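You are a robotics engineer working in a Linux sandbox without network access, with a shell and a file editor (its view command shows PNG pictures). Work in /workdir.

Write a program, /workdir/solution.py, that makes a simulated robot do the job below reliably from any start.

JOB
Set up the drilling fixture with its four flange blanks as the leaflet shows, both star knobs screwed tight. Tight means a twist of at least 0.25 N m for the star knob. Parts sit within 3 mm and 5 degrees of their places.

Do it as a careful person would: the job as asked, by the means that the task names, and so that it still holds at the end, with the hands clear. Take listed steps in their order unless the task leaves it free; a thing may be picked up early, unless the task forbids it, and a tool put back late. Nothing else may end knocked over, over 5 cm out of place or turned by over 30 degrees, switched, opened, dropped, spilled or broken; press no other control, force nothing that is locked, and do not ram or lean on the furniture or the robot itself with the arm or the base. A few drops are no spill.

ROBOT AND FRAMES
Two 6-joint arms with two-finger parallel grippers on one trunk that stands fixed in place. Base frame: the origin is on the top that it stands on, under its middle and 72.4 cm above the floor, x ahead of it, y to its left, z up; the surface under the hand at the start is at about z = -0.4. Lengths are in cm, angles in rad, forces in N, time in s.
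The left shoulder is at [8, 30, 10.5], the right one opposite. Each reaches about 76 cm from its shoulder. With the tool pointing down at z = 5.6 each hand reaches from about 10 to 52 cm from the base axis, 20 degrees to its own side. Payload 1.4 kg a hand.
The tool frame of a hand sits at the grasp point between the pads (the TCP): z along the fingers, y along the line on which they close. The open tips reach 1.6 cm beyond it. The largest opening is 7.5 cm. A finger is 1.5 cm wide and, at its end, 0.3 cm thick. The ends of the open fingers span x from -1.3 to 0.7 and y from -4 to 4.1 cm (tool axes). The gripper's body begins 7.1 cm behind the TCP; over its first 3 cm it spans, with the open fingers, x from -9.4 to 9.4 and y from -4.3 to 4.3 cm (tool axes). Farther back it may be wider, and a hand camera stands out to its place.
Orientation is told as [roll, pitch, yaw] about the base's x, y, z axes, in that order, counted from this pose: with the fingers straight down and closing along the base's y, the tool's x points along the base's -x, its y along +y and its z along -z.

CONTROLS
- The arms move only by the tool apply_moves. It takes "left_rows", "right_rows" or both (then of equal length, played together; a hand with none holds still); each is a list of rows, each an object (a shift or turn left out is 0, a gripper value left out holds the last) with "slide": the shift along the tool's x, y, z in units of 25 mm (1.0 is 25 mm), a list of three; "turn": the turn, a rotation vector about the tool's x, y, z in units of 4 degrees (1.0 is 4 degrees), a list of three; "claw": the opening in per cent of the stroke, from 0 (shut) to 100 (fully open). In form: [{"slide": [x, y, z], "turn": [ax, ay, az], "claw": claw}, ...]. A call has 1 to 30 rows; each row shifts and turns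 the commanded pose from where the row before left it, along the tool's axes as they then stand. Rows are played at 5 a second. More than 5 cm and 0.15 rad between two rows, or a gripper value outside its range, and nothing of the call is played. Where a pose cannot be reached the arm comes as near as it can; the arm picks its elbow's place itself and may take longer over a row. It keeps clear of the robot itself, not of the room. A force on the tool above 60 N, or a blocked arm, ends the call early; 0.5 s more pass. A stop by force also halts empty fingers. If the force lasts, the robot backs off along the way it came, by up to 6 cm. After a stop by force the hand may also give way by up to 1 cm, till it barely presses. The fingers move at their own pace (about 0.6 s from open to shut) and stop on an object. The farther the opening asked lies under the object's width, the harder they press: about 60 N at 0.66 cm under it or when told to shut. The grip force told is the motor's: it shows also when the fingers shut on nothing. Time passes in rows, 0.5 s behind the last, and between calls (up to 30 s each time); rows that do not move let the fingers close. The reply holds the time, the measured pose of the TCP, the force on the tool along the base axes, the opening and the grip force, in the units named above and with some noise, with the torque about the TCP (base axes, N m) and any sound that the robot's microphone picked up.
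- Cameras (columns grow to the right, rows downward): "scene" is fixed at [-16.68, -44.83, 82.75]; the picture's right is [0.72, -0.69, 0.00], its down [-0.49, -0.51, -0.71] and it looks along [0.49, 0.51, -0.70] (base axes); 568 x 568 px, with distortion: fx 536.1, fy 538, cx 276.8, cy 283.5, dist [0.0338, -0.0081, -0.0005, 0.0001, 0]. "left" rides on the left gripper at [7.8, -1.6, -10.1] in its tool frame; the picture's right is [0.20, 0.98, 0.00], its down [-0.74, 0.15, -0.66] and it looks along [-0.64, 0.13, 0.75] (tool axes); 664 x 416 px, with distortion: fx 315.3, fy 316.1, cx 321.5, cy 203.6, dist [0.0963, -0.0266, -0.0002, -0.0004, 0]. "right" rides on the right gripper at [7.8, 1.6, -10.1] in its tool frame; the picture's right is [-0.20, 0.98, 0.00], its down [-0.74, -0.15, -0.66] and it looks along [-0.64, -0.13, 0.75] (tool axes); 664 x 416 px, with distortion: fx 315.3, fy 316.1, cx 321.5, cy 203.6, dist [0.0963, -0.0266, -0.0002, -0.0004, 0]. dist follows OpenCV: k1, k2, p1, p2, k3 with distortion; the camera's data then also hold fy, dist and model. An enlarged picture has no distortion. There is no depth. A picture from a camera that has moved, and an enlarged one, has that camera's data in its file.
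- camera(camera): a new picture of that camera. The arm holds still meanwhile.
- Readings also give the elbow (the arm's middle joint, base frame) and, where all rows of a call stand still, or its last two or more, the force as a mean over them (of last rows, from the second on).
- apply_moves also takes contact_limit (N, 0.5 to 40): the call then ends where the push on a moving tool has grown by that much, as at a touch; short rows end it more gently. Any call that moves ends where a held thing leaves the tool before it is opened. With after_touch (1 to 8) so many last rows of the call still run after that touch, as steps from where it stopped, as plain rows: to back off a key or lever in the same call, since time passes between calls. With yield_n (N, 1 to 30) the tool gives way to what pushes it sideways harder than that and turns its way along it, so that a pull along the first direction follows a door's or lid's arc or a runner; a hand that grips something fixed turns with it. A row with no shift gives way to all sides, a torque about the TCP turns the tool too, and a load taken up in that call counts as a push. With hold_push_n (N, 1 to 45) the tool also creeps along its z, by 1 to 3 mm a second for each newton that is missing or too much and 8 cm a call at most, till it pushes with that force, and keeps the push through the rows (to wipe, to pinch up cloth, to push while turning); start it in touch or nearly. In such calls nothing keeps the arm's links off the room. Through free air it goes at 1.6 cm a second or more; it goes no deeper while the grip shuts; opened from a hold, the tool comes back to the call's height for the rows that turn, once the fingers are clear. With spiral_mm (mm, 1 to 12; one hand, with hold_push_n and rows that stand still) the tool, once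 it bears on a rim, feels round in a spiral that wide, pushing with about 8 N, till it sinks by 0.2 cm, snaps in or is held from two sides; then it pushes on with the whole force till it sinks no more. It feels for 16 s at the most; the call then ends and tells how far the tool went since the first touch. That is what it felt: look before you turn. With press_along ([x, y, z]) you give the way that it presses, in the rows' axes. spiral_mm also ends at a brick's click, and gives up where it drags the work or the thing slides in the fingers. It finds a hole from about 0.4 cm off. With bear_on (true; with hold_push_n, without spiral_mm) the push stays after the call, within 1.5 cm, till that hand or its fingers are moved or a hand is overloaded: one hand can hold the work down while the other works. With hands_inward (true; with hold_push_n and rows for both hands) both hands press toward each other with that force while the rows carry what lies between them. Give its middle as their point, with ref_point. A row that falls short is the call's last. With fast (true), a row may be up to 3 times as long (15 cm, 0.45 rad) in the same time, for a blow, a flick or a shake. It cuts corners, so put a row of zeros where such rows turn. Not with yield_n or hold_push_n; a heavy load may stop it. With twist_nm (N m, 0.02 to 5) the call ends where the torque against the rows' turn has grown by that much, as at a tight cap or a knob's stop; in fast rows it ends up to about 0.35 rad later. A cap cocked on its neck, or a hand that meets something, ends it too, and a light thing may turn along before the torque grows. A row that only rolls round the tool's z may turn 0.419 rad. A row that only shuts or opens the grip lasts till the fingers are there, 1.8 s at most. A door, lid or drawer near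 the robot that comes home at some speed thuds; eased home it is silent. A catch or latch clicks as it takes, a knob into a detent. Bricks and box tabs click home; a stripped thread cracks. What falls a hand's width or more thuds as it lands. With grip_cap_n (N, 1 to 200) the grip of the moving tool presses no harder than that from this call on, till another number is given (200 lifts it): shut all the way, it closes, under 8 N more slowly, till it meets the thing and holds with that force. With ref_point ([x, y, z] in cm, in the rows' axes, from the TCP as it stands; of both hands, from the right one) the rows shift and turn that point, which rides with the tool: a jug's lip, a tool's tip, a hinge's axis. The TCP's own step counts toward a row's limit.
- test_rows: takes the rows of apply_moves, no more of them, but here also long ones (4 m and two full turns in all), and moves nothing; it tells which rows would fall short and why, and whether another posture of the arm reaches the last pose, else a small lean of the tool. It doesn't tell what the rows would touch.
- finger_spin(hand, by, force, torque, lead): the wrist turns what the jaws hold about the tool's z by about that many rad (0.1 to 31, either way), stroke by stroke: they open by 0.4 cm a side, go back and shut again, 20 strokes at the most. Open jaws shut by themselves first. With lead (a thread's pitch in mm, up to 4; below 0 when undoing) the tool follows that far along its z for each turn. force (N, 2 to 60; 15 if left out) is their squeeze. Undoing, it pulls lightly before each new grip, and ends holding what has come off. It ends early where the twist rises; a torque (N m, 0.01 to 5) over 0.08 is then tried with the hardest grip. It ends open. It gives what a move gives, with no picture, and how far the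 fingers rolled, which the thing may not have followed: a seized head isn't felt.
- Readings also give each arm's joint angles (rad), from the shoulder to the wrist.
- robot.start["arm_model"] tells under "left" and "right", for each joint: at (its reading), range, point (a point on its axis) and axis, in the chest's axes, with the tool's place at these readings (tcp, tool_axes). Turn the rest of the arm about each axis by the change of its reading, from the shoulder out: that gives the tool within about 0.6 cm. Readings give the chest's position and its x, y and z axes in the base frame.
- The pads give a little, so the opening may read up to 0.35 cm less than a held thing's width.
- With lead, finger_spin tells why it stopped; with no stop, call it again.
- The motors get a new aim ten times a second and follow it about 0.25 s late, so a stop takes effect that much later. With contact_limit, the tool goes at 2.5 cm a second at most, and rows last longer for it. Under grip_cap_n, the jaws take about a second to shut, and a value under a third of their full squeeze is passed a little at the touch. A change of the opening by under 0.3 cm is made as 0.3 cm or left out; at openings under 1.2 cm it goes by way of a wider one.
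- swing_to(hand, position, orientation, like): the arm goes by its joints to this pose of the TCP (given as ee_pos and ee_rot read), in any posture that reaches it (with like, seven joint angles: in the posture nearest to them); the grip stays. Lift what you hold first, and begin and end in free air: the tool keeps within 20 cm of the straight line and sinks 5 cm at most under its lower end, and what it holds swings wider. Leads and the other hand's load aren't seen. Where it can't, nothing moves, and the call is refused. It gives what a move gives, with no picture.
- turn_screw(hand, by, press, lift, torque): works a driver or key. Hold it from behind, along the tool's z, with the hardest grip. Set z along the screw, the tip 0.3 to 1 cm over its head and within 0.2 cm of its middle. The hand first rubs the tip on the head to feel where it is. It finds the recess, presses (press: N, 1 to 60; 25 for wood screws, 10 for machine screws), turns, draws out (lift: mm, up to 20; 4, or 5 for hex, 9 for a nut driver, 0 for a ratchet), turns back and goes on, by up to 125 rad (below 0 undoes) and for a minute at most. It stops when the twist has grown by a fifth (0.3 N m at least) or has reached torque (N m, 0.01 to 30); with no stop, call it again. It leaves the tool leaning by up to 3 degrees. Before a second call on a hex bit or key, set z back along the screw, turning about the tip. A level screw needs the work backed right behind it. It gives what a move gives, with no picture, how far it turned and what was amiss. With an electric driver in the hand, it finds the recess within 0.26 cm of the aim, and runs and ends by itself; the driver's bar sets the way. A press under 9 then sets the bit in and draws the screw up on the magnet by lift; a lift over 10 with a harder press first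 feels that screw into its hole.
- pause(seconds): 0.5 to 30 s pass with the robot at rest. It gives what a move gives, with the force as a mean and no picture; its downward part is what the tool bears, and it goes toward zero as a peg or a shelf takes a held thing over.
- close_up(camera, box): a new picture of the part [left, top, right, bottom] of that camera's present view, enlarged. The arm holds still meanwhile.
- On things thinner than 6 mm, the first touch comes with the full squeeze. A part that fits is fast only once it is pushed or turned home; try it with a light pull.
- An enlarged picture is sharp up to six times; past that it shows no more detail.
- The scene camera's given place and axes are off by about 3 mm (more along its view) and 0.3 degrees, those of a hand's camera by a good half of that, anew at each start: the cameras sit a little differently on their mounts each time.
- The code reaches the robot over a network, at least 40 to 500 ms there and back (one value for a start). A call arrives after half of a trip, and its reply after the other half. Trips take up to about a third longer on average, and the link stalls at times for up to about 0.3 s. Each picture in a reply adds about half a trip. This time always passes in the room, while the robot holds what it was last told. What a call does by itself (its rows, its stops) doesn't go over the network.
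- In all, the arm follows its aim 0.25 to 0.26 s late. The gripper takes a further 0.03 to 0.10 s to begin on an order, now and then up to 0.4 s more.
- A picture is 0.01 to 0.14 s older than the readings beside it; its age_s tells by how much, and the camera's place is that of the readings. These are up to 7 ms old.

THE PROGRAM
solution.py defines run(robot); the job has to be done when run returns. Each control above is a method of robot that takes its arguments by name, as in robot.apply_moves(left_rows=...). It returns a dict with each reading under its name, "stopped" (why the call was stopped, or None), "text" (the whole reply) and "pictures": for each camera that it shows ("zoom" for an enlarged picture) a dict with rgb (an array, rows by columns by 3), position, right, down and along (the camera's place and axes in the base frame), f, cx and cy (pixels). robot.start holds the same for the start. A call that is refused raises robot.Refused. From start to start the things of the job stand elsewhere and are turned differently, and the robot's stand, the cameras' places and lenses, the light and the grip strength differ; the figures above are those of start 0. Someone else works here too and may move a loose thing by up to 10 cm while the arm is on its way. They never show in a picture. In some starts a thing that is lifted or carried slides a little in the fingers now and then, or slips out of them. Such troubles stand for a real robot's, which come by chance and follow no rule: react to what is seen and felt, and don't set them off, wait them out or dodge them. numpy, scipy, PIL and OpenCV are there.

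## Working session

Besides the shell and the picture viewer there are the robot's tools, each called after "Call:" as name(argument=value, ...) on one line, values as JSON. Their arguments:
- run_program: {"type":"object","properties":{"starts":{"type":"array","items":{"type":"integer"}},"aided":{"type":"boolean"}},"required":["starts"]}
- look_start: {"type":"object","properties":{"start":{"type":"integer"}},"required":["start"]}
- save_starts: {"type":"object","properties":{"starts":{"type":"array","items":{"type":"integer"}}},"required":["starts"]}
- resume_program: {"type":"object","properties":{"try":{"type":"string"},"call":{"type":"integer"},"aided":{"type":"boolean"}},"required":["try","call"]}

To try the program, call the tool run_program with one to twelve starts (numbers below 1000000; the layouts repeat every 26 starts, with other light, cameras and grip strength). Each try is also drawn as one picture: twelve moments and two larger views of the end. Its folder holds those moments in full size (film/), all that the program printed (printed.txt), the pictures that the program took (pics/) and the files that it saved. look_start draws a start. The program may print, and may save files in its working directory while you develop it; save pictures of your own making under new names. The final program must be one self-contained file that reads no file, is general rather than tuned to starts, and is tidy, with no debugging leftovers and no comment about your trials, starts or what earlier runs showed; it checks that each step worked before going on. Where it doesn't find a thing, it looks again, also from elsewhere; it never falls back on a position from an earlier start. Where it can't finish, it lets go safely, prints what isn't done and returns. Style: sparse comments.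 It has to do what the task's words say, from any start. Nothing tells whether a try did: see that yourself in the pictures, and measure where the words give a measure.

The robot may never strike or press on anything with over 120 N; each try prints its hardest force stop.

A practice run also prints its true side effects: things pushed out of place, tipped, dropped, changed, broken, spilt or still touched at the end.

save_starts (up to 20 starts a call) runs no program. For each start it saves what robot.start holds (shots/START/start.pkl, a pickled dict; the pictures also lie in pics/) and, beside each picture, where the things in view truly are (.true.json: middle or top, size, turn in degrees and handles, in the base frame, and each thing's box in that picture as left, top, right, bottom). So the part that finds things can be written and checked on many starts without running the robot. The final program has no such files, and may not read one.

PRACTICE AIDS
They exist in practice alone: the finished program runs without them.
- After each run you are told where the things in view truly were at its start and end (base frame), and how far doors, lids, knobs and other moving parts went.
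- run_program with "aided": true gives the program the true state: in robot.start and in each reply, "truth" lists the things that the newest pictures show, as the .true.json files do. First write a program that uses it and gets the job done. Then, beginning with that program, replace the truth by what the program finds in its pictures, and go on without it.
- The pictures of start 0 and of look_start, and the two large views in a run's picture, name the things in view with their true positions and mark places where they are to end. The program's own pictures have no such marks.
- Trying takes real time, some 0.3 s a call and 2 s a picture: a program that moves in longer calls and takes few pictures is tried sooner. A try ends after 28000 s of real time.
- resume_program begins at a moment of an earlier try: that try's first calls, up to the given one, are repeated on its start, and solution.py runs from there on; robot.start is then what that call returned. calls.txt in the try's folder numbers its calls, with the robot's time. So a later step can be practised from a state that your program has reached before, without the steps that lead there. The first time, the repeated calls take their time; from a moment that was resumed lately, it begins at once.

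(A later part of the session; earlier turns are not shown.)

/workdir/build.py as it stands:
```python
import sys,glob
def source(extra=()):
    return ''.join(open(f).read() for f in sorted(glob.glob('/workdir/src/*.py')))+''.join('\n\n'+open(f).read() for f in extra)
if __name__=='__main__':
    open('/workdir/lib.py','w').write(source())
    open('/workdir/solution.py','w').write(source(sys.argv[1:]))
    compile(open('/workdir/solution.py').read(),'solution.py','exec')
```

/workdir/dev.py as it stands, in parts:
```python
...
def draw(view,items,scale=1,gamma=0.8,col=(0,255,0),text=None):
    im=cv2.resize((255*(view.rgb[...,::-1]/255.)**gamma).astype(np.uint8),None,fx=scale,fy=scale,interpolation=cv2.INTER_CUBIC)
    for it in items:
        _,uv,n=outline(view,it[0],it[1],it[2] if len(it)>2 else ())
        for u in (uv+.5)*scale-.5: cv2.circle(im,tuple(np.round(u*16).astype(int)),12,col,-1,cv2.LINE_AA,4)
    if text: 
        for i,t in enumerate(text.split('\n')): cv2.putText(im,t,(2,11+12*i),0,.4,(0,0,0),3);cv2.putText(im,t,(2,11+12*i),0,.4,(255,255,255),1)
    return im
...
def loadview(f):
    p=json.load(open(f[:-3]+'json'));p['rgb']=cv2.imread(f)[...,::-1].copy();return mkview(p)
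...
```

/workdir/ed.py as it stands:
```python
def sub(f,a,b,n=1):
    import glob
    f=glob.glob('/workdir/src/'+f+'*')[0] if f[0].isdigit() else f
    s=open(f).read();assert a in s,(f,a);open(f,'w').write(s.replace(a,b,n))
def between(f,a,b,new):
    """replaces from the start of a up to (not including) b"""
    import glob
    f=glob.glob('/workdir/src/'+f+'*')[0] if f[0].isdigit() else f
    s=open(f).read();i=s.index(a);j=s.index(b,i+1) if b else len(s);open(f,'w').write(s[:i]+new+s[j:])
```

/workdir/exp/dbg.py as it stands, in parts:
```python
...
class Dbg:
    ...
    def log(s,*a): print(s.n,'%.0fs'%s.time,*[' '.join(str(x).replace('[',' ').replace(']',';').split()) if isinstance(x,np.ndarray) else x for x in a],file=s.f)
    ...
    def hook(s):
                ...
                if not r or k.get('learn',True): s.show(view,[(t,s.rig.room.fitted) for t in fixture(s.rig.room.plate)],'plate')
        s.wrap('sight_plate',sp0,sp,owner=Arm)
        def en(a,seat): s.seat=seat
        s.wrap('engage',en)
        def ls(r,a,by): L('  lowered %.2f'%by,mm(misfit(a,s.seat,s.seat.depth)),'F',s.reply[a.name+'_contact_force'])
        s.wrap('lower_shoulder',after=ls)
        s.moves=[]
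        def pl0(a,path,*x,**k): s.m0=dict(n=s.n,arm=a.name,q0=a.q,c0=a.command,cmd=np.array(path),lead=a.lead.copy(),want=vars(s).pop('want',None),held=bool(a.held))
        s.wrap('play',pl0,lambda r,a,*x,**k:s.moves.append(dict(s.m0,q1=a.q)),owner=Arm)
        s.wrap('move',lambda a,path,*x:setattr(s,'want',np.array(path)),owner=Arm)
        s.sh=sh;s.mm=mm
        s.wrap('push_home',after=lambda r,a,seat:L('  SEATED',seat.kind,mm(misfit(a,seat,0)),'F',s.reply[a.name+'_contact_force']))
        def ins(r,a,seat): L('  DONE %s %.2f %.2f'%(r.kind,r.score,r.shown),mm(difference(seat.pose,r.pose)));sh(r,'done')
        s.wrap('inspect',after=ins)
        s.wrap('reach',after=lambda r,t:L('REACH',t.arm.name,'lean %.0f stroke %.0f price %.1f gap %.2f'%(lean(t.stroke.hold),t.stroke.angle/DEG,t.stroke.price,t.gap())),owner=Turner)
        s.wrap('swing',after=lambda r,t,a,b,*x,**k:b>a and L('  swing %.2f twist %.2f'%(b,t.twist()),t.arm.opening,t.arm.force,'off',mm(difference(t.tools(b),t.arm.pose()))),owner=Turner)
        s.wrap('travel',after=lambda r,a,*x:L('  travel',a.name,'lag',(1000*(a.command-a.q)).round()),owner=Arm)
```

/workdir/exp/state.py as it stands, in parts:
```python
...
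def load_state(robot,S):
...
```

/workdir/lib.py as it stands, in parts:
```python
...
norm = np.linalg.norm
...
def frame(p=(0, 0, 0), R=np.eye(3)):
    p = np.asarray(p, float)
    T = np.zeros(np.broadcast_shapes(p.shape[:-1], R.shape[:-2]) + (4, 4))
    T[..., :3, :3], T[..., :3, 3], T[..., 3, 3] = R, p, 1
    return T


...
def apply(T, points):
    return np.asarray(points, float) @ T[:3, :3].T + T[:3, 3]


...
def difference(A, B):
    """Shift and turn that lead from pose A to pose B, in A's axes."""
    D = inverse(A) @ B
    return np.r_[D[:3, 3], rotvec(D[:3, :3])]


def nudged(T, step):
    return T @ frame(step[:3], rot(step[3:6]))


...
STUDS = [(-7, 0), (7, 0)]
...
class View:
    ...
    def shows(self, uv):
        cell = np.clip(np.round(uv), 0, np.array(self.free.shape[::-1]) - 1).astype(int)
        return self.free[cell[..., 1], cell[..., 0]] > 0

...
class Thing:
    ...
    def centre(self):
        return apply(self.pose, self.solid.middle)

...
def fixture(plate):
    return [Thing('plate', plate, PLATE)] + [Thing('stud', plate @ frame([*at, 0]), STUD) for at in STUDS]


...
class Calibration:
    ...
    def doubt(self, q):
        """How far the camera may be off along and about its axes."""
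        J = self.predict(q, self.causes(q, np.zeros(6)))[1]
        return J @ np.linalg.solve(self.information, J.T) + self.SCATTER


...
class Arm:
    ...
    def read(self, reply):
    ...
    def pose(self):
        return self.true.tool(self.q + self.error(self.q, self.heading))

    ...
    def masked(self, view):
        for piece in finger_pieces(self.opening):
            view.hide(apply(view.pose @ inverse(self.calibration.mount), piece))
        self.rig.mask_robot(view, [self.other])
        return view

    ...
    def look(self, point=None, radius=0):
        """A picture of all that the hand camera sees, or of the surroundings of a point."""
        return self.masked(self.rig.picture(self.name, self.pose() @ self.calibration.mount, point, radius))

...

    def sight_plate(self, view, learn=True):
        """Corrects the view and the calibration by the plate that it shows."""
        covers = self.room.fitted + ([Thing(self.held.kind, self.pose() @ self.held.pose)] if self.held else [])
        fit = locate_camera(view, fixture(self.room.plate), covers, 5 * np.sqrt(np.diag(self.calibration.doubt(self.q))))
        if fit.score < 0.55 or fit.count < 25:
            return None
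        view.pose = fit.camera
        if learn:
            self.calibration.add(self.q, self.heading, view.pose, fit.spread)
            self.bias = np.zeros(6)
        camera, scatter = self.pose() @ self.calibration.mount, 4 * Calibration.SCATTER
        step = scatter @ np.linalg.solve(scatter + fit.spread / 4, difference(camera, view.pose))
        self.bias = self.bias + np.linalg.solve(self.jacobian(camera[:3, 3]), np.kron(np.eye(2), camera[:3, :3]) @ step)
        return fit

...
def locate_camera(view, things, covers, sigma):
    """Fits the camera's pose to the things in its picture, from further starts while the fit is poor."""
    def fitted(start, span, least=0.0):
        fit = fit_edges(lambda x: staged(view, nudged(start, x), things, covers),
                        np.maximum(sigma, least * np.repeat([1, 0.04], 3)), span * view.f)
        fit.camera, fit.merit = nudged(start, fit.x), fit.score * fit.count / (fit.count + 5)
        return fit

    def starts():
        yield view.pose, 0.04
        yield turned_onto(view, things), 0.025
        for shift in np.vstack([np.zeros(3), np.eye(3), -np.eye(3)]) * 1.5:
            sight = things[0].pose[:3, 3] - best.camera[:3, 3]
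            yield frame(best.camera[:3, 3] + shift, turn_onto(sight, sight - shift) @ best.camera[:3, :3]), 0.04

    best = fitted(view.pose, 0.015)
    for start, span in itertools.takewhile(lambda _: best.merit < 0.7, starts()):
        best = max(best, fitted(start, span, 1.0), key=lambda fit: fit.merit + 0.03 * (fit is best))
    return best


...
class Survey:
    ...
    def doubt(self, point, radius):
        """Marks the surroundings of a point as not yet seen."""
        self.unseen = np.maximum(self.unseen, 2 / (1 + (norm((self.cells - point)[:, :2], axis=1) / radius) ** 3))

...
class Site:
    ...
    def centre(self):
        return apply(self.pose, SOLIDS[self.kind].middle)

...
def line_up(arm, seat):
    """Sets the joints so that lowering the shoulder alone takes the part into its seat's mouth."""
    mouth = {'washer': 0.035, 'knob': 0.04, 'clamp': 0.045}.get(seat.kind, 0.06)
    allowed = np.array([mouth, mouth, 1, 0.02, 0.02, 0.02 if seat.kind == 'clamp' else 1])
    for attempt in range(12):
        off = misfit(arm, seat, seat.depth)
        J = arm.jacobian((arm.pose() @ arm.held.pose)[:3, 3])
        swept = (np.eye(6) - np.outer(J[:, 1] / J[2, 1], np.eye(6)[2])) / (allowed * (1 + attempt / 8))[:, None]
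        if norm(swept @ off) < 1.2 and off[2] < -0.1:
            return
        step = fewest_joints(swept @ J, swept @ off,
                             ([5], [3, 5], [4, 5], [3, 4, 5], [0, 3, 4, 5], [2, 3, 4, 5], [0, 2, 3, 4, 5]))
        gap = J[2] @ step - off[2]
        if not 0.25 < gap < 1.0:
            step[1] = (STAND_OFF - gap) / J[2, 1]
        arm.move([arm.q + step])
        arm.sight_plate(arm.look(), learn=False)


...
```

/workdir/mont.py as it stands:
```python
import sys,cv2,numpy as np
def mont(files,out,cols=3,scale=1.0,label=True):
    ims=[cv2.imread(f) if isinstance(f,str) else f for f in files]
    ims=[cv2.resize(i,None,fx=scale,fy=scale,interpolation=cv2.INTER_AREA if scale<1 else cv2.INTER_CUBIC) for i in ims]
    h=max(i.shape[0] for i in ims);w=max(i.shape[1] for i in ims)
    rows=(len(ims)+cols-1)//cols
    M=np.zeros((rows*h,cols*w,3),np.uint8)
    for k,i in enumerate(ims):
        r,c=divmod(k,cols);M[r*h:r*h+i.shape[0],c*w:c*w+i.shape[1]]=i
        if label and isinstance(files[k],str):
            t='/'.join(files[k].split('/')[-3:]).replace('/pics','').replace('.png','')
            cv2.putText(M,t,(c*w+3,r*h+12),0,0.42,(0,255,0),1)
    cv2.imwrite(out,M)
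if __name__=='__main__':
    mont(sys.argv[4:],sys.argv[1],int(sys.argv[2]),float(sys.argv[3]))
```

Call:
run_program(starts=[13,1,3,6,11,12,16,22])

```text
start 13: the program ran to its end; ended at 453 s after 238 calls; force stops 0; side effects: none; picture: runs/027_start13/film.png
truly, at the start (base frame, cm): locating pin middle [34.9, 34.4, 1.5], turned -1.0 degrees; flange blank middle [6.5, -11.0, 0.8], turned 153.0 degrees; locating pin middle [40.7, 31.1, 1.5], turned 65.0 degrees; flange blank middle [0.6, 12.1, 0.8], turned 35.0 degrees; locating pin middle [32.3, 23.9, 1.5], turned 166.0 degrees; flange blank middle [18.9, 16.9, 0.8], turned 132.0 degrees; locating pin middle [39.1, -9.5, 1.5], turned -24.0 degrees; flange blank middle [13.5, 8.5, 0.8], turned -8.0 degrees; tooling ball middle [71.6, 21.0, 0.8], turned -114.0 degrees; brass setting puck middle [60.8, 35.0, 2.2], turned -95.0 degrees; lift spring middle [48.4, 5.4, 1.3], turned 76.0 degrees; bridge clamp middle [16.4, -18.8, 0.8], turned -133.0 degrees; thick washer middle [43.1, 44.3, 0.1], turned -155.0 degrees; lift spring middle [47.8, 38.9, 1.3], turned -159.0 degrees; bridge clamp middle [23.6, -7.8, 0.7], turned -24.0 degrees; thick washer middle [41.5, 23.9, 0.1], turned 26.0 degrees
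truly, at the end (base frame, cm): locating pin middle [40.7, 10.8, 2.3], turned -34.0 degrees; flange blank middle [6.5, -11.0, 0.8], turned 153.0 degrees; locating pin middle [31.3, 0.4, 2.3], turned 49.0 degrees; flange blank middle [0.6, 12.1, 0.8], turned 35.0 degrees; locating pin middle [34.1, 16.9, 2.3], turned 168.0 degrees; flange blank middle [18.9, 16.9, 0.8], turned 132.0 degrees; locating pin middle [24.7, 6.4, 2.3], turned 51.0 degrees; flange blank middle [13.5, 8.5, 0.8], turned -8.0 degrees; tooling ball middle [73.4, 21.2, 0.8], turned 108.0 degrees; brass setting puck middle [60.8, 35.0, 2.2], turned -95.0 degrees; lift spring middle [48.4, 5.4, 1.3], turned 76.0 degrees; bridge clamp middle [16.4, -18.8, 0.8], turned -133.0 degrees; thick washer middle [43.1, 44.3, 0.1], turned -155.0 degrees; lift spring middle [47.8, 38.9, 1.3], turned -159.0 degrees; bridge clamp middle [23.6, -7.8, 0.7], turned -24.0 degrees; thick washer middle [41.5, 23.9, 0.1], turned 26.0 degrees
T: the ball has moved
T: the ball is not where it was
T: the fingers missed the ball
T: the ball is not where it was
T: the left hand does not get there
T: the ball has moved
T: the ball lies otherwise than planned for
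T: the left hand does not get there
T: the ball lies otherwise than planned for
T: the ball has moved
T: the ball lies otherwise than planned for
Stopped: a ball could not be fitted.
Not done: fit 1 x ball, fit 1 x puck, fit 2 x spring, fit 4 x flange, fit 2 x clamp, fit 2 x washer, fit 2 x knob, tighten 2 x knob
real 685 cpu 130

start 1: the program ran to its end; ended at 1896 s after 909 calls; force stops 0; side effects: none; picture: runs/027_start1/film.png
truly, at the start (base frame, cm): locating pin middle [50.8, 28.0, 1.5], turned 96.0 degrees; flange blank middle [51.3, -16.4, 0.7], turned -105.0 degrees; locating pin middle [45.8, -4.5, 1.5], turned 137.0 degrees; flange blank middle [8.5, -14.0, 0.7], turned -7.0 degrees; locating pin middle [44.1, 7.5, 1.5], turned -89.0 degrees; flange blank middle [18.4, -34.7, 0.7], turned -153.0 degrees; flange blank middle [39.0, -43.7, 0.7], turned -36.0 degrees; tooling ball middle [21.1, -10.5, 0.7], turned 8.0 degrees; brass setting puck middle [14.6, 14.8, 1.6], turned -155.0 degrees; lift spring middle [15.9, 22.9, 1.2], turned -136.0 degrees; bridge clamp middle [30.1, -31.4, 0.6], turned 177.0 degrees; thick washer middle [18.4, -13.8, 0.0], turned -156.0 degrees; lift spring middle [11.9, -1.3, 1.2], turned -7.0 degrees; bridge clamp middle [52.1, -39.5, 0.7], turned -2.0 degrees; thick washer middle [47.3, 1.5, 0.0], turned 7.0 degrees; star knob middle [23.9, 10.6, 0.8], turned -121.0 degrees
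truly, at the end (base frame, cm): locating pin middle [38.6, -2.4, 2.3], turned 65.0 degrees; flange blank middle [38.6, -2.4, 3.9], turned -76.0 degrees; flange blank middle [29.5, -3.3, 3.9], turned 84.0 degrees; locating pin middle [31.1, -17.3, 2.3], turned 120.0 degrees; flange blank middle [40.0, -16.3, 3.9], turned -37.0 degrees; flange blank middle [31.1, -17.3, 3.9], turned -20.0 degrees; tooling ball middle [30.4, -10.3, 3.0], turned -56.0 degrees; brass setting puck middle [39.3, -9.3, 2.4], turned 160.0 degrees; lift spring middle [34.1, -2.8, 3.4], turned 165.0 degrees; bridge clamp middle [34.0, -2.9, 5.3], turned -174.0 degrees; thick washer middle [35.7, -16.8, 6.7], turned 127.0 degrees; lift spring middle [35.7, -16.8, 3.4], turned -48.0 degrees; bridge clamp middle [35.5, -16.8, 5.3], turned 6.0 degrees; thick washer middle [34.1, -2.7, 6.7], turned 34.0 degrees; star knob middle [35.6, -16.7, 8.3], turned 174.0 degrees; star knob middle [34.1, -2.8, 8.3], turned -66.0 degrees
T: the right arm fell short (stopped in row 5 (right hand): the held thing left the tool)
T: the right hand was held up (stopped in row 7 (right hand): the held thing left the tool)
T: the right hand was held up (stopped in row 7 (right hand): the held thing left the tool)
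T: the fingers missed the washer
T: the right hand was held up (stopped in row 6 (right hand): the held thing left the tool)
T: the knob does not sit right
A star knob is tight at 0.54 N m.
A star knob is tight at 0.52 N m.
real 2277 cpu 210

start 3: the program ran to its end; ended at 1583 s after 896 calls; force stops 0; side effects: none; picture: runs/027_start3/film.png
truly, at the start (base frame, cm): locating pin middle [5.4, 13.5, 1.5], turned -35.0 degrees; flange blank middle [26.9, -47.3, 0.8], turned -8.0 degrees; flange blank middle [42.4, -55.3, 0.8], turned 156.0 degrees; locating pin middle [28.2, 8.4, 1.5], turned -77.0 degrees; flange blank middle [38.9, -44.6, 0.8], turned 6.0 degrees; locating pin middle [48.0, 26.2, 1.3], turned 66.0 degrees; flange blank middle [14.3, -24.1, 0.8], turned 118.0 degrees; tooling ball middle [40.0, 3.8, 2.3], turned -37.0 degrees; brass setting puck middle [23.2, -23.6, 1.0], turned -82.0 degrees; lift spring middle [27.1, 13.8, 1.3], turned 151.0 degrees; bridge clamp middle [55.9, -42.8, 1.2], turned 33.0 degrees; thick washer middle [35.2, 3.5, 0.1], turned 171.0 degrees; lift spring middle [16.9, -11.5, 1.3], turned 51.0 degrees; bridge clamp middle [49.4, -21.6, 0.6], turned 86.0 degrees; thick washer middle [25.0, 24.8, 0.1], turned 127.0 degrees; star knob middle [48.5, 19.3, 0.9], turned -38.0 degrees
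truly, at the end (base frame, cm): locating pin middle [38.3, -6.7, 2.3], turned -92.0 degrees; flange blank middle [40.3, -20.4, 4.0], turned -40.0 degrees; locating pin middle [29.4, -8.0, 2.3], turned -55.0 degrees; flange blank middle [38.3, -6.7, 4.0], turned -173.0 degrees; locating pin middle [40.3, -20.5, 2.3], turned -154.0 degrees; flange blank middle [31.4, -21.8, 4.0], turned 50.0 degrees; locating pin middle [31.4, -21.8, 2.3], turned 171.0 degrees; flange blank middle [29.5, -8.0, 4.0], turned -75.0 degrees; tooling ball middle [30.4, -14.9, 3.1], turned -40.0 degrees; brass setting puck middle [39.3, -13.6, 2.4], turned 15.0 degrees; lift spring middle [35.8, -21.2, 3.5], turned 105.0 degrees; bridge clamp middle [36.0, -21.1, 5.4], turned 8.0 degrees; thick washer middle [36.0, -21.2, 6.8], turned 140.0 degrees; lift spring middle [33.8, -7.3, 3.5], turned 6.0 degrees; bridge clamp middle [33.9, -7.3, 5.4], turned 8.0 degrees; thick washer middle [33.9, -7.4, 6.8], turned 100.0 degrees
T: the right hand does not get there
T: the pin lies otherwise than planned for
T: the left arm fell short (stopped in row 8 (left hand): the held thing left the tool)
T: the pin lies otherwise than planned for
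T: the right hand was held up (stopped in row 7 (right hand): the held thing left the tool)
T: the flange is not where it was
T: the knob lies otherwise than planned for
A star knob is tight at 0.51 N m.
A star knob is tight at 0.55 N m.
real 2062 cpu 202

start 6: the program ran to its end; ended at 1803 s after 902 calls; force stops 0; side effects: none; picture: runs/027_start6/film.png
truly, at the start (base frame, cm): locating pin middle [20.4, 6.6, 0.9], turned 147.0 degrees; flange blank middle [35.8, -58.0, 0.1], turned -91.0 degrees; locating pin middle [31.8, -5.4, 0.9], turned 130.0 degrees; flange blank middle [52.8, -30.4, 0.1], turned -69.0 degrees; locating pin middle [38.6, 25.5, 0.9], turned 32.0 degrees; flange blank middle [20.7, -35.2, 0.1], turned -131.0 degrees; locating pin middle [54.0, -15.8, 0.9], turned 46.0 degrees; flange blank middle [44.3, -47.7, 0.1], turned -63.0 degrees; tooling ball middle [57.2, -21.9, 1.6], turned -95.0 degrees; brass setting puck middle [46.0, 22.8, 1.0], turned 128.0 degrees; lift spring middle [23.8, -14.1, 0.6], turned -1.0 degrees; bridge clamp middle [70.1, -45.4, 0.0], turned 112.0 degrees; thick washer middle [27.3, -18.4, -0.6], turned -153.0 degrees; lift spring middle [47.8, -1.8, 0.6], turned 97.0 degrees; bridge clamp middle [34.1, -39.8, 0.0], turned -97.0 degrees; thick washer middle [27.9, 15.8, -0.6], turned 62.0 degrees
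truly, at the end (base frame, cm): locating pin middle [45.8, -24.1, 1.7], turned 58.0 degrees; flange blank middle [42.5, -10.5, 3.3], turned 14.0 degrees; locating pin middle [42.5, -10.5, 1.7], turned 9.0 degrees; flange blank middle [45.8, -24.1, 3.3], turned -70.0 degrees; locating pin middle [33.8, -12.6, 1.7], turned 49.0 degrees; flange blank middle [33.8, -12.6, 3.3], turned -36.0 degrees; locating pin middle [37.1, -26.2, 1.7], turned 45.0 degrees; flange blank middle [37.0, -26.2, 3.3], turned -19.0 degrees; tooling ball middle [35.4, -19.4, 2.4], turned -94.0 degrees; brass setting puck middle [44.2, -17.3, 1.8], turned 80.0 degrees; lift spring middle [41.4, -25.1, 2.8], turned -28.0 degrees; bridge clamp middle [38.1, -11.5, 4.8], turned -167.0 degrees; thick washer middle [41.4, -25.2, 6.1], turned -168.0 degrees; lift spring middle [38.2, -11.6, 2.8], turned 97.0 degrees; bridge clamp middle [41.3, -25.2, 4.8], turned 13.0 degrees; thick washer middle [38.1, -11.5, 6.1], turned 21.0 degrees
T: the knob lies otherwise than planned for
T: the knob does not go home
T: the hand was held up at the knob (stopped in row 6 (right hand): the held thing left the tool)
A star knob is tight at 0.51 N m.
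A star knob is tight at 0.51 N m.
real 2469 cpu 193

start 11: the program ran to its end; ended at 1495 s after 891 calls; force stops 0; side effects: none; picture: runs/027_start11/film.png
truly, at the start (base frame, cm): locating pin middle [21.6, 19.3, 1.3], turned -110.0 degrees; flange blank middle [24.7, -43.0, 0.5], turned 173.0 degrees; locating pin middle [48.3, -31.3, 1.3], turned -71.0 degrees; flange blank middle [32.1, -44.3, 0.5], turned -92.0 degrees; locating pin middle [49.4, 3.0, 1.3], turned -78.0 degrees; flange blank middle [15.4, -29.7, 0.5], turned -33.0 degrees; locating pin middle [23.2, -5.8, 1.3], turned 9.0 degrees; flange blank middle [18.7, -57.3, 0.5], turned -150.0 degrees; tooling ball middle [45.2, -24.5, 2.0], turned 41.0 degrees; brass setting puck middle [17.1, 12.5, 1.4], turned -54.0 degrees; lift spring middle [46.4, -18.1, 1.0], turned 35.0 degrees; bridge clamp middle [11.7, -51.0, 0.4], turned 87.0 degrees; thick washer middle [28.3, 4.8, -0.2], turned -92.0 degrees; lift spring middle [10.0, -16.3, 1.0], turned -50.0 degrees; bridge clamp middle [59.3, -55.8, 0.4], turned -113.0 degrees; thick washer middle [22.7, -35.8, -0.2], turned -134.0 degrees
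truly, at the end (base frame, cm): locating pin middle [28.4, -31.5, 2.1], turned -162.0 degrees; flange blank middle [37.4, -17.5, 3.7], turned -114.0 degrees; locating pin middle [37.5, -17.4, 2.1], turned -99.0 degrees; flange blank middle [37.4, -31.5, 3.7], turned -91.0 degrees; locating pin middle [28.5, -17.5, 2.1], turned -112.0 degrees; flange blank middle [28.5, -17.5, 3.7], turned 130.0 degrees; locating pin middle [37.4, -31.5, 2.1], turned -84.0 degrees; flange blank middle [28.4, -31.5, 3.7], turned -91.0 degrees; tooling ball middle [28.4, -24.5, 2.8], turned 41.0 degrees; brass setting puck middle [37.4, -24.5, 2.2], turned -118.0 degrees; lift spring middle [33.0, -31.4, 3.2], turned -16.0 degrees; bridge clamp middle [32.8, -31.5, 5.2], turned 179.0 degrees; thick washer middle [32.9, -31.5, 6.5], turned -152.0 degrees; lift spring middle [33.0, -17.4, 3.2], turned -35.0 degrees; bridge clamp middle [32.9, -17.5, 5.2], turned 179.0 degrees; thick washer middle [33.0, -17.5, 6.5], turned -166.0 degrees
T: the pin is not where it was
T: the spring cannot be set down as it is held
T: the spring is not where it was
T: the fingers missed the clamp
T: the right hand does not get there
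T: the right hand does not get there
A star knob is tight at 0.59 N m.
A star knob is tight at 0.51 N m.
real 1988 cpu 194

start 12: the program ran to its end; ended at 1768 s after 982 calls; force stops 0; side effects: none; picture: runs/027_start12/film.png
truly, at the start (base frame, cm): locating pin middle [47.7, -3.6, 1.0], turned 81.0 degrees; flange blank middle [20.2, -10.5, 0.6], turned -34.0 degrees; locating pin middle [41.5, 4.9, 1.3], turned 165.0 degrees; flange blank middle [31.7, -43.1, 0.6], turned 127.0 degrees; locating pin middle [5.1, -8.5, 1.3], turned -150.0 degrees; flange blank middle [23.7, -24.8, 0.6], turned -123.0 degrees; locating pin middle [48.5, 16.2, 1.3], turned -99.0 degrees; flange blank middle [50.1, -10.9, 0.6], turned 178.0 degrees; tooling ball middle [14.3, 5.5, 2.1], turned -118.0 degrees; brass setting puck middle [28.6, 6.8, 1.4], turned -152.0 degrees; lift spring middle [11.3, -16.6, 1.0], turned 51.0 degrees; bridge clamp middle [49.4, -31.1, 0.6], turned -48.0 degrees; thick washer middle [21.3, 9.4, -0.1], turned 169.0 degrees; lift spring middle [52.3, -1.5, 1.0], turned -7.0 degrees; bridge clamp middle [17.0, -46.2, 0.4], turned -158.0 degrees; thick washer middle [20.0, 17.9, -0.1], turned 90.0 degrees
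truly, at the end (base frame, cm): locating pin middle [31.4, -19.9, 2.1], turned 84.0 degrees; flange blank middle [31.4, -19.9, 3.8], turned -92.0 degrees; locating pin middle [40.3, -19.4, 2.1], turned 60.0 degrees; flange blank middle [30.6, -5.9, 3.8], turned 158.0 degrees; flange blank middle [40.3, -19.4, 3.8], turned -97.0 degrees; locating pin middle [30.6, -5.9, 2.1], turned -100.0 degrees; flange blank middle [39.6, -5.4, 3.8], turned -168.0 degrees; tooling ball middle [31.0, -12.9, 2.9], turned -177.0 degrees; brass setting puck middle [40.0, -12.4, 2.2], turned 179.0 degrees; lift spring middle [35.2, -5.6, 3.2], turned 80.0 degrees; bridge clamp middle [35.1, -5.7, 5.2], turned 3.0 degrees; thick washer middle [35.0, -5.6, 6.5], turned 98.0 degrees; lift spring middle [35.9, -19.6, 3.2], turned -26.0 degrees; bridge clamp middle [35.9, -19.6, 5.2], turned -177.0 degrees; thick washer middle [35.9, -19.7, 6.6], turned 15.0 degrees; star knob middle [35.9, -19.6, 8.2], turned 151.0 degrees
T: the pin does not show between the fingers
T: the spring does not go home
T: the knob does not sit right
A star knob is tight at 0.60 N m.
A star knob is tight at 0.53 N m.
real 2387 cpu 272

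start 16: the program ran to its end; ended at 2226 s after 1408 calls; force stops 0; side effects: none; picture: runs/027_start16/film.png
truly, at the start (base frame, cm): locating pin middle [32.4, 38.8, 1.3], turned 117.0 degrees; flange blank middle [13.0, -7.7, 0.8], turned -130.0 degrees; locating pin middle [59.5, 45.5, 1.5], turned 68.0 degrees; flange blank middle [22.2, 4.3, 0.8], turned -94.0 degrees; flange blank middle [49.9, 11.6, 0.8], turned -149.0 degrees; locating pin middle [31.0, 44.4, 1.5], turned -76.0 degrees; flange blank middle [26.1, -12.8, 0.8], turned -53.0 degrees; tooling ball middle [46.7, 35.9, 2.3], turned -116.0 degrees; brass setting puck middle [24.4, 28.9, 1.6], turned -113.0 degrees; lift spring middle [13.0, 33.2, 1.3], turned 83.0 degrees; bridge clamp middle [15.5, 22.3, 0.6], turned 49.0 degrees; thick washer middle [16.9, 46.1, 0.1], turned -37.0 degrees; lift spring middle [55.3, 31.2, 1.3], turned -162.0 degrees; bridge clamp middle [9.8, 10.4, 0.6], turned -149.0 degrees; thick washer middle [25.9, 39.7, 0.1], turned -42.0 degrees; star knob middle [49.5, 21.9, 0.9], turned 177.0 degrees
truly, at the end (base frame, cm): locating pin middle [33.6, 28.2, 2.3], turned 174.0 degrees; flange blank middle [40.2, 12.9, 4.0], turned -28.0 degrees; flange blank middle [42.5, 26.7, 4.0], turned -20.0 degrees; flange blank middle [31.3, 14.4, 4.0], turned -132.0 degrees; locating pin middle [42.5, 26.7, 2.3], turned -91.0 degrees; flange blank middle [33.6, 28.2, 4.0], turned 14.0 degrees; tooling ball middle [32.4, 21.3, 3.1], turned 167.0 degrees; brass setting puck middle [41.3, 19.8, 2.4], turned -130.0 degrees; lift spring middle [38.1, 27.4, 3.5], turned -161.0 degrees; bridge clamp middle [38.1, 27.5, 5.4], turned -10.0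 degrees; thick washer middle [35.8, 13.6, 6.8], turned -141.0 degrees; lift spring middle [35.8, 13.7, 3.5], turned 165.0 degrees; bridge clamp middle [35.8, 13.6, 5.4], turned -10.0 degrees; thick washer middle [38.1, 27.4, 6.8], turned -86.0 degrees; star knob middle [35.7, 13.6, 9.3], turned 165.0 degrees; star knob middle [38.0, 27.4, 9.3], turned 133.0 degrees
T: the knob does not sit right
T: the knob is not where it was
T: the knob is not where it was
T: the knob is not where it was
T: the knob is not where it was
T: the knob is not where it was
T: the knob is not where it was
T: the knob is not where it was
T: the knob is not where it was
T: the knob is not where it was
T: the knob is not where it was
T: the knob is not where it was
T: the knob is not where it was
Stopped: a knob could not be fitted.
Not done: fit 1 x knob, tighten 2 x knob
real 3001 cpu 561

start 22: the program ran to its end; ended at 1770 s after 878 calls; force stops 0; side effects: none; picture: runs/027_start22/film.png
truly, at the start (base frame, cm): locating pin middle [45.6, -7.0, 1.4], turned 84.0 degrees; flange blank middle [25.0, -35.1, 0.7], turned 78.0 degrees; flange blank middle [23.1, -59.9, 0.7], turned 177.0 degrees; locating pin middle [29.1, 19.8, 1.4], turned 47.0 degrees; flange blank middle [25.1, -45.0, 0.7], turned -138.0 degrees; locating pin middle [23.6, -22.0, 1.4], turned 87.0 degrees; flange blank middle [31.7, -53.2, 0.7], turned -62.0 degrees; tooling ball middle [35.3, 20.2, 2.2], turned 126.0 degrees; brass setting puck middle [24.7, 5.7, 1.5], turned -13.0 degrees; lift spring middle [5.7, 13.1, 1.1], turned 175.0 degrees; bridge clamp middle [49.6, -63.3, 0.5], turned -20.0 degrees; thick washer middle [21.8, -28.1, 0.0], turned -119.0 degrees; lift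 spring middle [11.5, -7.2, 1.1], turned 100.0 degrees; bridge clamp middle [51.1, -36.4, 0.5], turned -59.0 degrees; thick washer middle [16.6, -29.0, 0.0], turned -74.0 degrees; star knob middle [46.8, 11.4, 0.8], turned 79.0 degrees
truly, at the end (base frame, cm): locating pin middle [40.2, -29.5, 2.2], turned 38.0 degrees; flange blank middle [31.2, -30.8, 3.9], turned 77.0 degrees; locating pin middle [38.1, -15.7, 2.2], turned 52.0 degrees; flange blank middle [29.3, -17.0, 3.9], turned -110.0 degrees; locating pin middle [31.3, -30.8, 2.2], turned -27.0 degrees; flange blank middle [38.1, -15.7, 3.9], turned -60.0 degrees; locating pin middle [29.2, -17.0, 2.2], turned 125.0 degrees; flange blank middle [40.2, -29.5, 3.9], turned -31.0 degrees; tooling ball middle [30.3, -23.9, 3.0], turned 136.0 degrees; brass setting puck middle [39.2, -22.6, 2.3], turned -61.0 degrees; lift spring middle [33.7, -16.2, 3.3], turned -138.0 degrees; bridge clamp middle [35.7, -30.2, 5.3], turned 9.0 degrees; thick washer middle [33.7, -16.3, 6.7], turned -164.0 degrees; lift spring middle [35.8, -30.2, 3.3], turned 27.0 degrees; bridge clamp middle [33.6, -16.3, 5.3], turned 8.0 degrees; thick washer middle [35.7, -30.1, 6.7], turned 74.0 degrees
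T: the pin is not where it was
T: the ball is not where it was
T: the ball is not where it was
T: the spring is not where it was
T: the spring lies otherwise than planned for
A star knob is tight at 0.56 N m.
A star knob is tight at 0.57 N m.
real 2314 cpu 241
```

```bash
cd /workdir; sort -k2 -n /tmp/mem.txt | tail -1; python mont.py /tmp/a.png 4 0.55 runs/027_*/end.jpg
```

```text
07:05:27 1817 14 15 16 201 239 16 269 16 228 16 236 16 230 16 246 16 233
```

View /tmp/a.png

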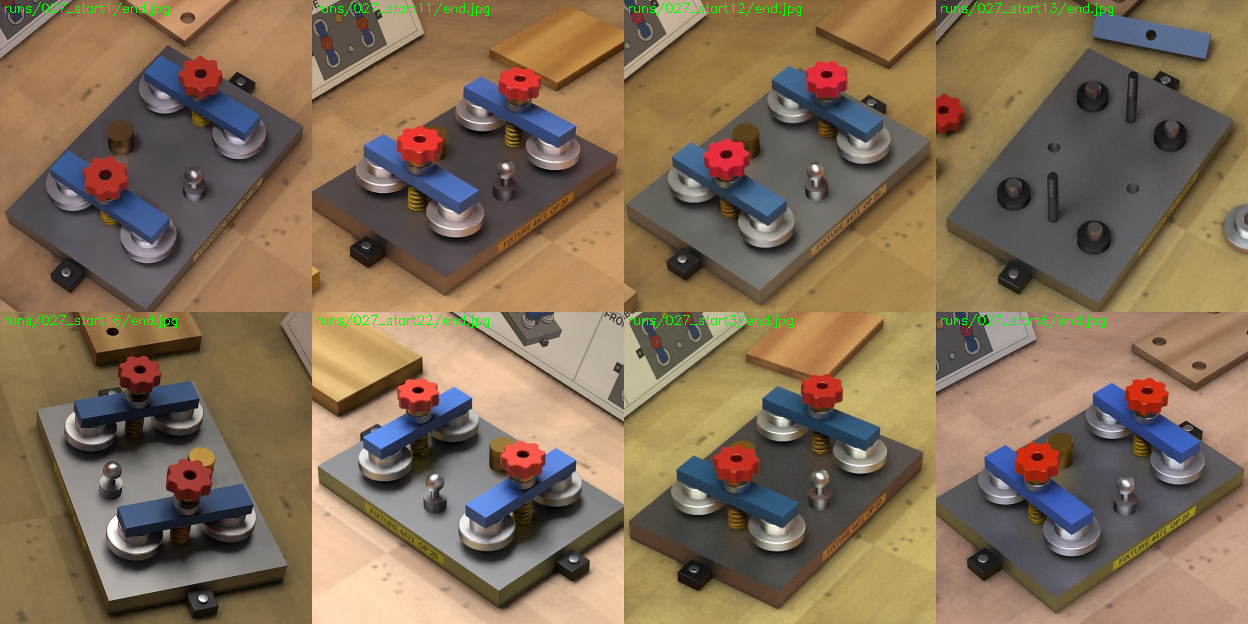

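```bash
cd /workdir && for s in 16 1 12; do grep -B7 -A6 "knob does not sit" runs/027_start$s/log.txt | grep -v travel | cut -c1-135; echo; done; grep -h "DONE knob" runs/027_*/log.txt | awk '{print $5}' | sort -n | head -12 | tr '\n' ' '
```

```text
621 1005s     plate 0.79 50 corr 0.5 1.1 -0.5; off -0. -0.2 -7.1 0.1 1. 0. ;
622 1008s   lowered 1.21 0.2 0.3 5.8 -0. -1.4 -0. ; F [-1.4, -0.8, -1.8]
624 1010s     plate 0.89 38 corr 0. -0.6 0.2; off 0. 0.4 6.8 0.2 0.2 0. ;
625 1010s   held 0.73 0.89 change -0. 0.1 0.1 -0.3 -0.4 0.6; vs plan -0.4 0.7 0.9; open 4.0
625 1010s   SEATED knob -0. 0.3 -1.3 -0.2 0.6 0. ; F [3.9, -1.3, 1.5]
628 1014s     plate 0.62 78 corr -13.7 -3.9 8.8;
629 1014s   DONE knob 0.20 1.00 1. -0.6 6.1 0.8 0.5 -14. ;
630 1014s PRINT Trying again: the knob does not sit right

684 1287s   lowered 0.94 -0.3 0.2 2.8 -0.8 -0.9 0. ; F [-1.0, 1.3, 0.7]
685 1290s   lowered 0.62 0.1 -0.2 8.4 -1.4 -1.4 -0. ; F [-3.3, 1.9, -0.3]
687 1291s     plate 0.74 74 corr -0. 1.3 0.4; off -0.7 -0.1 7.8 0.1 -0.1 -0. ;
688 1291s   held 0.77 0.90 change -0.1 0.1 0.1 -0.2 -0.9 0.8; vs plan 0.8 0.4 -0.4; open 3.97
688 1291s   SEATED knob -0.8 -0.1 -0.3 0.4 0.8 -0. ; F [4.8, -5.1, 3.0]
691 1297s     plate 0.58 98 corr -3. 4.2 -2.1;
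692 1297s   DONE knob 0.85 1.00 3.8 1.2 2.6 -0.8 1.8 -6.2;
693 1297s PRINT Trying again: the knob does not sit right
693 1297s PICK knob right 34.2 -3. 9.8; lean 15 w 3.9 price 1.4 -> -7. -0. 7.3;
697 1314s   spot knob 0.78 0.43 moved -0.22 -0.24 -0.23; tilt 1 low 8.37
699 1317s   spot knob 0.81 0.61 moved 0.03 0.04 0.09; tilt 1 low 8.46
700 1319s   settle 0.9 0.3 -0.4 0.1 -0.1 0.2;

760 1208s   lowered 1.00 0. -0.2 -0. -0.5 -0.3 0. ; F [-0.4, 0.8, 0.9]
761 1211s   lowered 0.90 0.2 -0.1 4.8 -0.9 -0.7 -0. ; F [-0.9, 0.6, 0.6]
763 1212s     plate 0.88 66 corr -0. 0. 0.4; off -0.1 0.1 7. 0.1 -0.2 -0. ;
764 1212s   held 0.64 0.89 change -0.3 0.2 0.3 -0.5 -0.5 0. ; vs plan -1.5 0.5 0.3; open 3.99
764 1212s   SEATED knob -0.5 0.4 -1. 0.5 0.4 0. ; F [5.8, -4.5, 2.8]
767 1216s     plate 0.70 95 corr -3.1 -0.5 0.4;
768 1216s   DONE knob 0.84 1.00 0.3 -3. 1.8 -0.1 0.1 -33.7;
769 1216s PRINT Trying again: the knob does not sit right
769 1216s PICK knob right 34.9 -5.9 9.4; lean 15 w 3.9 price 1.6 -> -7. 0. 7.3;
773 1231s   spot knob 0.77 0.64 moved 0.06 0.52 -0.13; tilt 1 low 8.37
775 1233s   spot knob 0.79 0.66 moved 0.03 -0.02 0.05; tilt 1 low 8.42
778 1238s   settle 0.7 -0.3 0.1 -0.7 -0.3 0.3;

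0.20 0.71 0.72 0.73 0.74 0.74 0.74 0.75 0.75 0.75 0.76 0.76 
```

```bash
cd /workdir && cat > t_p.py <<'E'
import re,sys,glob,numpy as np
for f in sorted(glob.glob('runs/%s*/log.txt'%sys.argv[1])):
    out=[];k='';n=0;L=open(f).read().split('\n')
    for l,nx in zip(L,L[1:]):
        if 'PICK' in l: k=l.split()[3][:2]
        if 'REACH' in l: k='TU'
        m=re.match(r'(\d+) \S+\s+plate (None|\S+ \d+) corr ([^;]*);',l)
        if m:
            n+=1;c=np.linalg.norm(np.array(m[3].split(),float))
            if m[2]=='None' or c>3.3 or float(m[2].split()[0])<.7: out.append('%s%s%s %s c%.0f'%(m[1],k,'*'*('DONE' in nx),m[2],c))
    print(f.split('/')[1],n,' | '.join(out))
E
python t_p.py 027
```

```text
027_start1 127 268ba 0.94 206 c4 | 648kn* 0.60 95 c1 | 691kn* 0.58 98 c6 | 724kn* 0.61 80 c1
027_start11 138 183pi 0.79 150 c3 | 185pi 0.77 127 c4 | 678kn* 0.62 114 c1 | 720kn* None c0
027_start12 159 154pi 0.90 129 c4 | 733kn* 0.56 79 c1 | 803kn* None c0
027_start13 27 
027_start16 122 268sp 0.69 117 c3 | 275sp 0.71 74 c5 | 435fl 0.69 165 c1 | 438fl 0.67 149 c1 | 442fl* 0.68 165 c1 | 467cl 0.68 103 c1 | 470cl 0.67 104 c0 | 474cl* 0.68 130 c1 | 498cl 0.68 61 c2 | 501cl 0.68 61 c1 | 505cl 0.68 61 c1 | 509cl 0.68 62 c0 | 584kn 0.69 96 c1 | 604kn* 0.62 118 c1 | 628kn* 0.62 78 c17
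027_start22 156 213ba 0.76 183 c3 | 602kn* 0.66 115 c1 | 701kn* None c0
027_start3 143 74pi 0.91 229 c4 | 229pi 0.87 110 c5 | 316pu 0.78 158 c4 | 340pu* 0.65 185 c1 | 724kn* 0.57 82 c5
027_start6 162 679kn* 0.67 81 c2 | 712kn None c0 | 716kn* None c0 | 786TU* None c0 | 797TU* None c0
```

```bash
cd /workdir && cat >> dev.py <<'E'
def pic(run,n):
    calls=[int(l.split()[0]) for l in open(f'/workdir/runs/{run}/calls.txt') if 'close_up' in l]
    fs=sorted(glob.glob(f'/workdir/runs/{run}/pics/*_zoom.png'),key=lambda f:int(os.path.basename(f).split('_')[0]))
    return fs[calls.index(n)] if calls.index(n)<len(fs) else None
def at(run,n):
    """state at close_up call n: rig, survey, arm that moved last, its view"""
    ks=sorted(int(os.path.basename(f)[1:-4]) for f in glob.glob(f'/workdir/runs/{run}/s[0-9]*.pkl'));k=max([x for x in ks if x<n] or ks[:1])
    S=pickle.load(open(f'/workdir/runs/{run}/s{k}.pkl','rb'));S['start']=pickle.load(open(f'/workdir/runs/{run}/survey.pkl','rb'))['start'];rig,s=load_state(SimpleNamespace(),S)
    for m in pickle.load(open(f'/workdir/runs/{run}/moves.pkl','rb')):
        if m['n']<n: a=rig.arms[m['arm']=='right'];a.heading=np.clip(a.heading+(m['q1']-m['q0'])/.006,-1,1);a.q=m['q1'];a.opening=m.get('open',4.5);a.bias=0*a.bias
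    f=pic(run,n)
    if not f: return rig,s,a,None
    v=loadview(f);v.pose=a.pose()@a.calibration.mount
    return rig,s,a,a.masked(v)
E
python - <<'E'
from ed import *
sub('exp/dbg.py',"dict(s.m0,q1=a.q)","dict(s.m0,q1=a.q,open=a.opening,F=a.force)")
E
for s in 6 16; do ls runs/027_start$s/pics/*.png | wc -l; grep -c close_up runs/027_start$s/calls.txt; done; du -sh runs; df -h /workdir | tail -1
```

```text
362
359
838
835
3.5G	runs
/dev/vda        252G  5.2G   77G   7% /
```

```bash
cd /workdir && cat > /tmp/p.py <<'E'
import sys;sys.path.insert(0,'/workdir')
from ed import *
between('60','    def sight_plate','        view.pose = fit.camera','''    def sight_plate(self, view, learn=True, extra=()):
        """Corrects the view and the calibration by the plate that it shows."""
        room, held = self.room, [Thing(self.held.kind, self.pose() @ self.held.pose)] if self.held else []
        marks = [thing for thing in room.fitted if thing.kind in ('flange', 'puck')]
        covers = [thing for thing in room.fitted if thing not in [*marks, *extra]] + [*held, *extra]
        fit = locate_camera(view, fixture(room.plate) + marks, covers, 5 * np.sqrt(np.diag(self.calibration.doubt(self.q))))
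        if fit.merit < 0.48 or fit.count < 25:
            return None
''')
sub('65','''        fit.camera, fit.merit = nudged(start, fit.x), fit.score * fit.count / (fit.count + 5)
''','''        fit.camera = nudged(start, fit.x)
        fit.merit = fit.score * fit.count / (fit.count + 5) - 0.04 * norm(difference(view.pose, fit.camera) / sigma)
''')
sub('65','best.merit < 0.7,','best.merit < 0.66,')
sub('85','''    arm.sight_plate(arm.look(), learn=False)
    near = arm.look(thing.centre()''','''    arm.sight_plate(arm.look(), learn=False, extra=[thing])
    near = arm.look(thing.centre()''')
E
python /tmp/p.py; python build.py; cat > /tmp/p.py <<'E'
import sys;sys.path.insert(0,'/workdir')
from dev import *
ims=[]
for r,n in [(16,628),(1,691),(12,767),(6,712),(6,786),(16,505),(11,720),(22,701),(3,724)]:
    rig,s,a,v=at(f'027_start{r}',n);room=rig.room
    at_=min(STUDS,key=lambda p:norm(apply(room.plate,[*p,7])-a.pose()[:3,3]));ex=[Thing('knob',room.plate@frame([*at_,6.15]))]*(n>600)
    p0=a.pose();t=time.time();f=a.sight_plate(v,False,ex);print(r,n,f and (round(f.score,2),f.count),(10*difference(p0,a.pose())[:3]).round(1),'%.1fs'%(time.time()-t))
    T=fixture(room.plate)+[t for t in room.fitted if t.kind in('flange','puck')]
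    ims.append(cv2.resize(draw(v,[(t.solid,t.pose,[(o.solid,o.pose) for o in room.fitted+ex+T[:3] if o is not t]) for t in T]),(520,326),interpolation=cv2.INTER_AREA))
cv2.imwrite('/tmp/a.png',np.vstack([np.hstack(ims[i:i+3]) for i in(0,3,6)]))
E
python /tmp/p.py
```

```text
16 628 (np.float64(0.67), 273) [ 0.4 -0.3 -1.4] 2.3s
1 691 (np.float64(0.7), 359) [0.3 0.1 0.1] 2.4s
12 767 (np.float64(0.75), 411) [-0.4 -1.6  0.1] 0.2s
6 712 (np.float64(0.67), 176) [ 0.9  1.3 -0.2] 1.9s
6 786 (np.float64(0.7), 186) [ 2.  -1.2  0.4] 2.1s
16 505 None [0. 0. 0.] 2.0s
11 720 (np.float64(0.67), 352) [-0.4  1.5  0.2] 2.5s
22 701 (np.float64(0.68), 296) [-0.5  1.1 -0.5] 2.4s
3 724 (np.float64(0.74), 281) [ 0.5  0.2 -1. ] 0.2s
```

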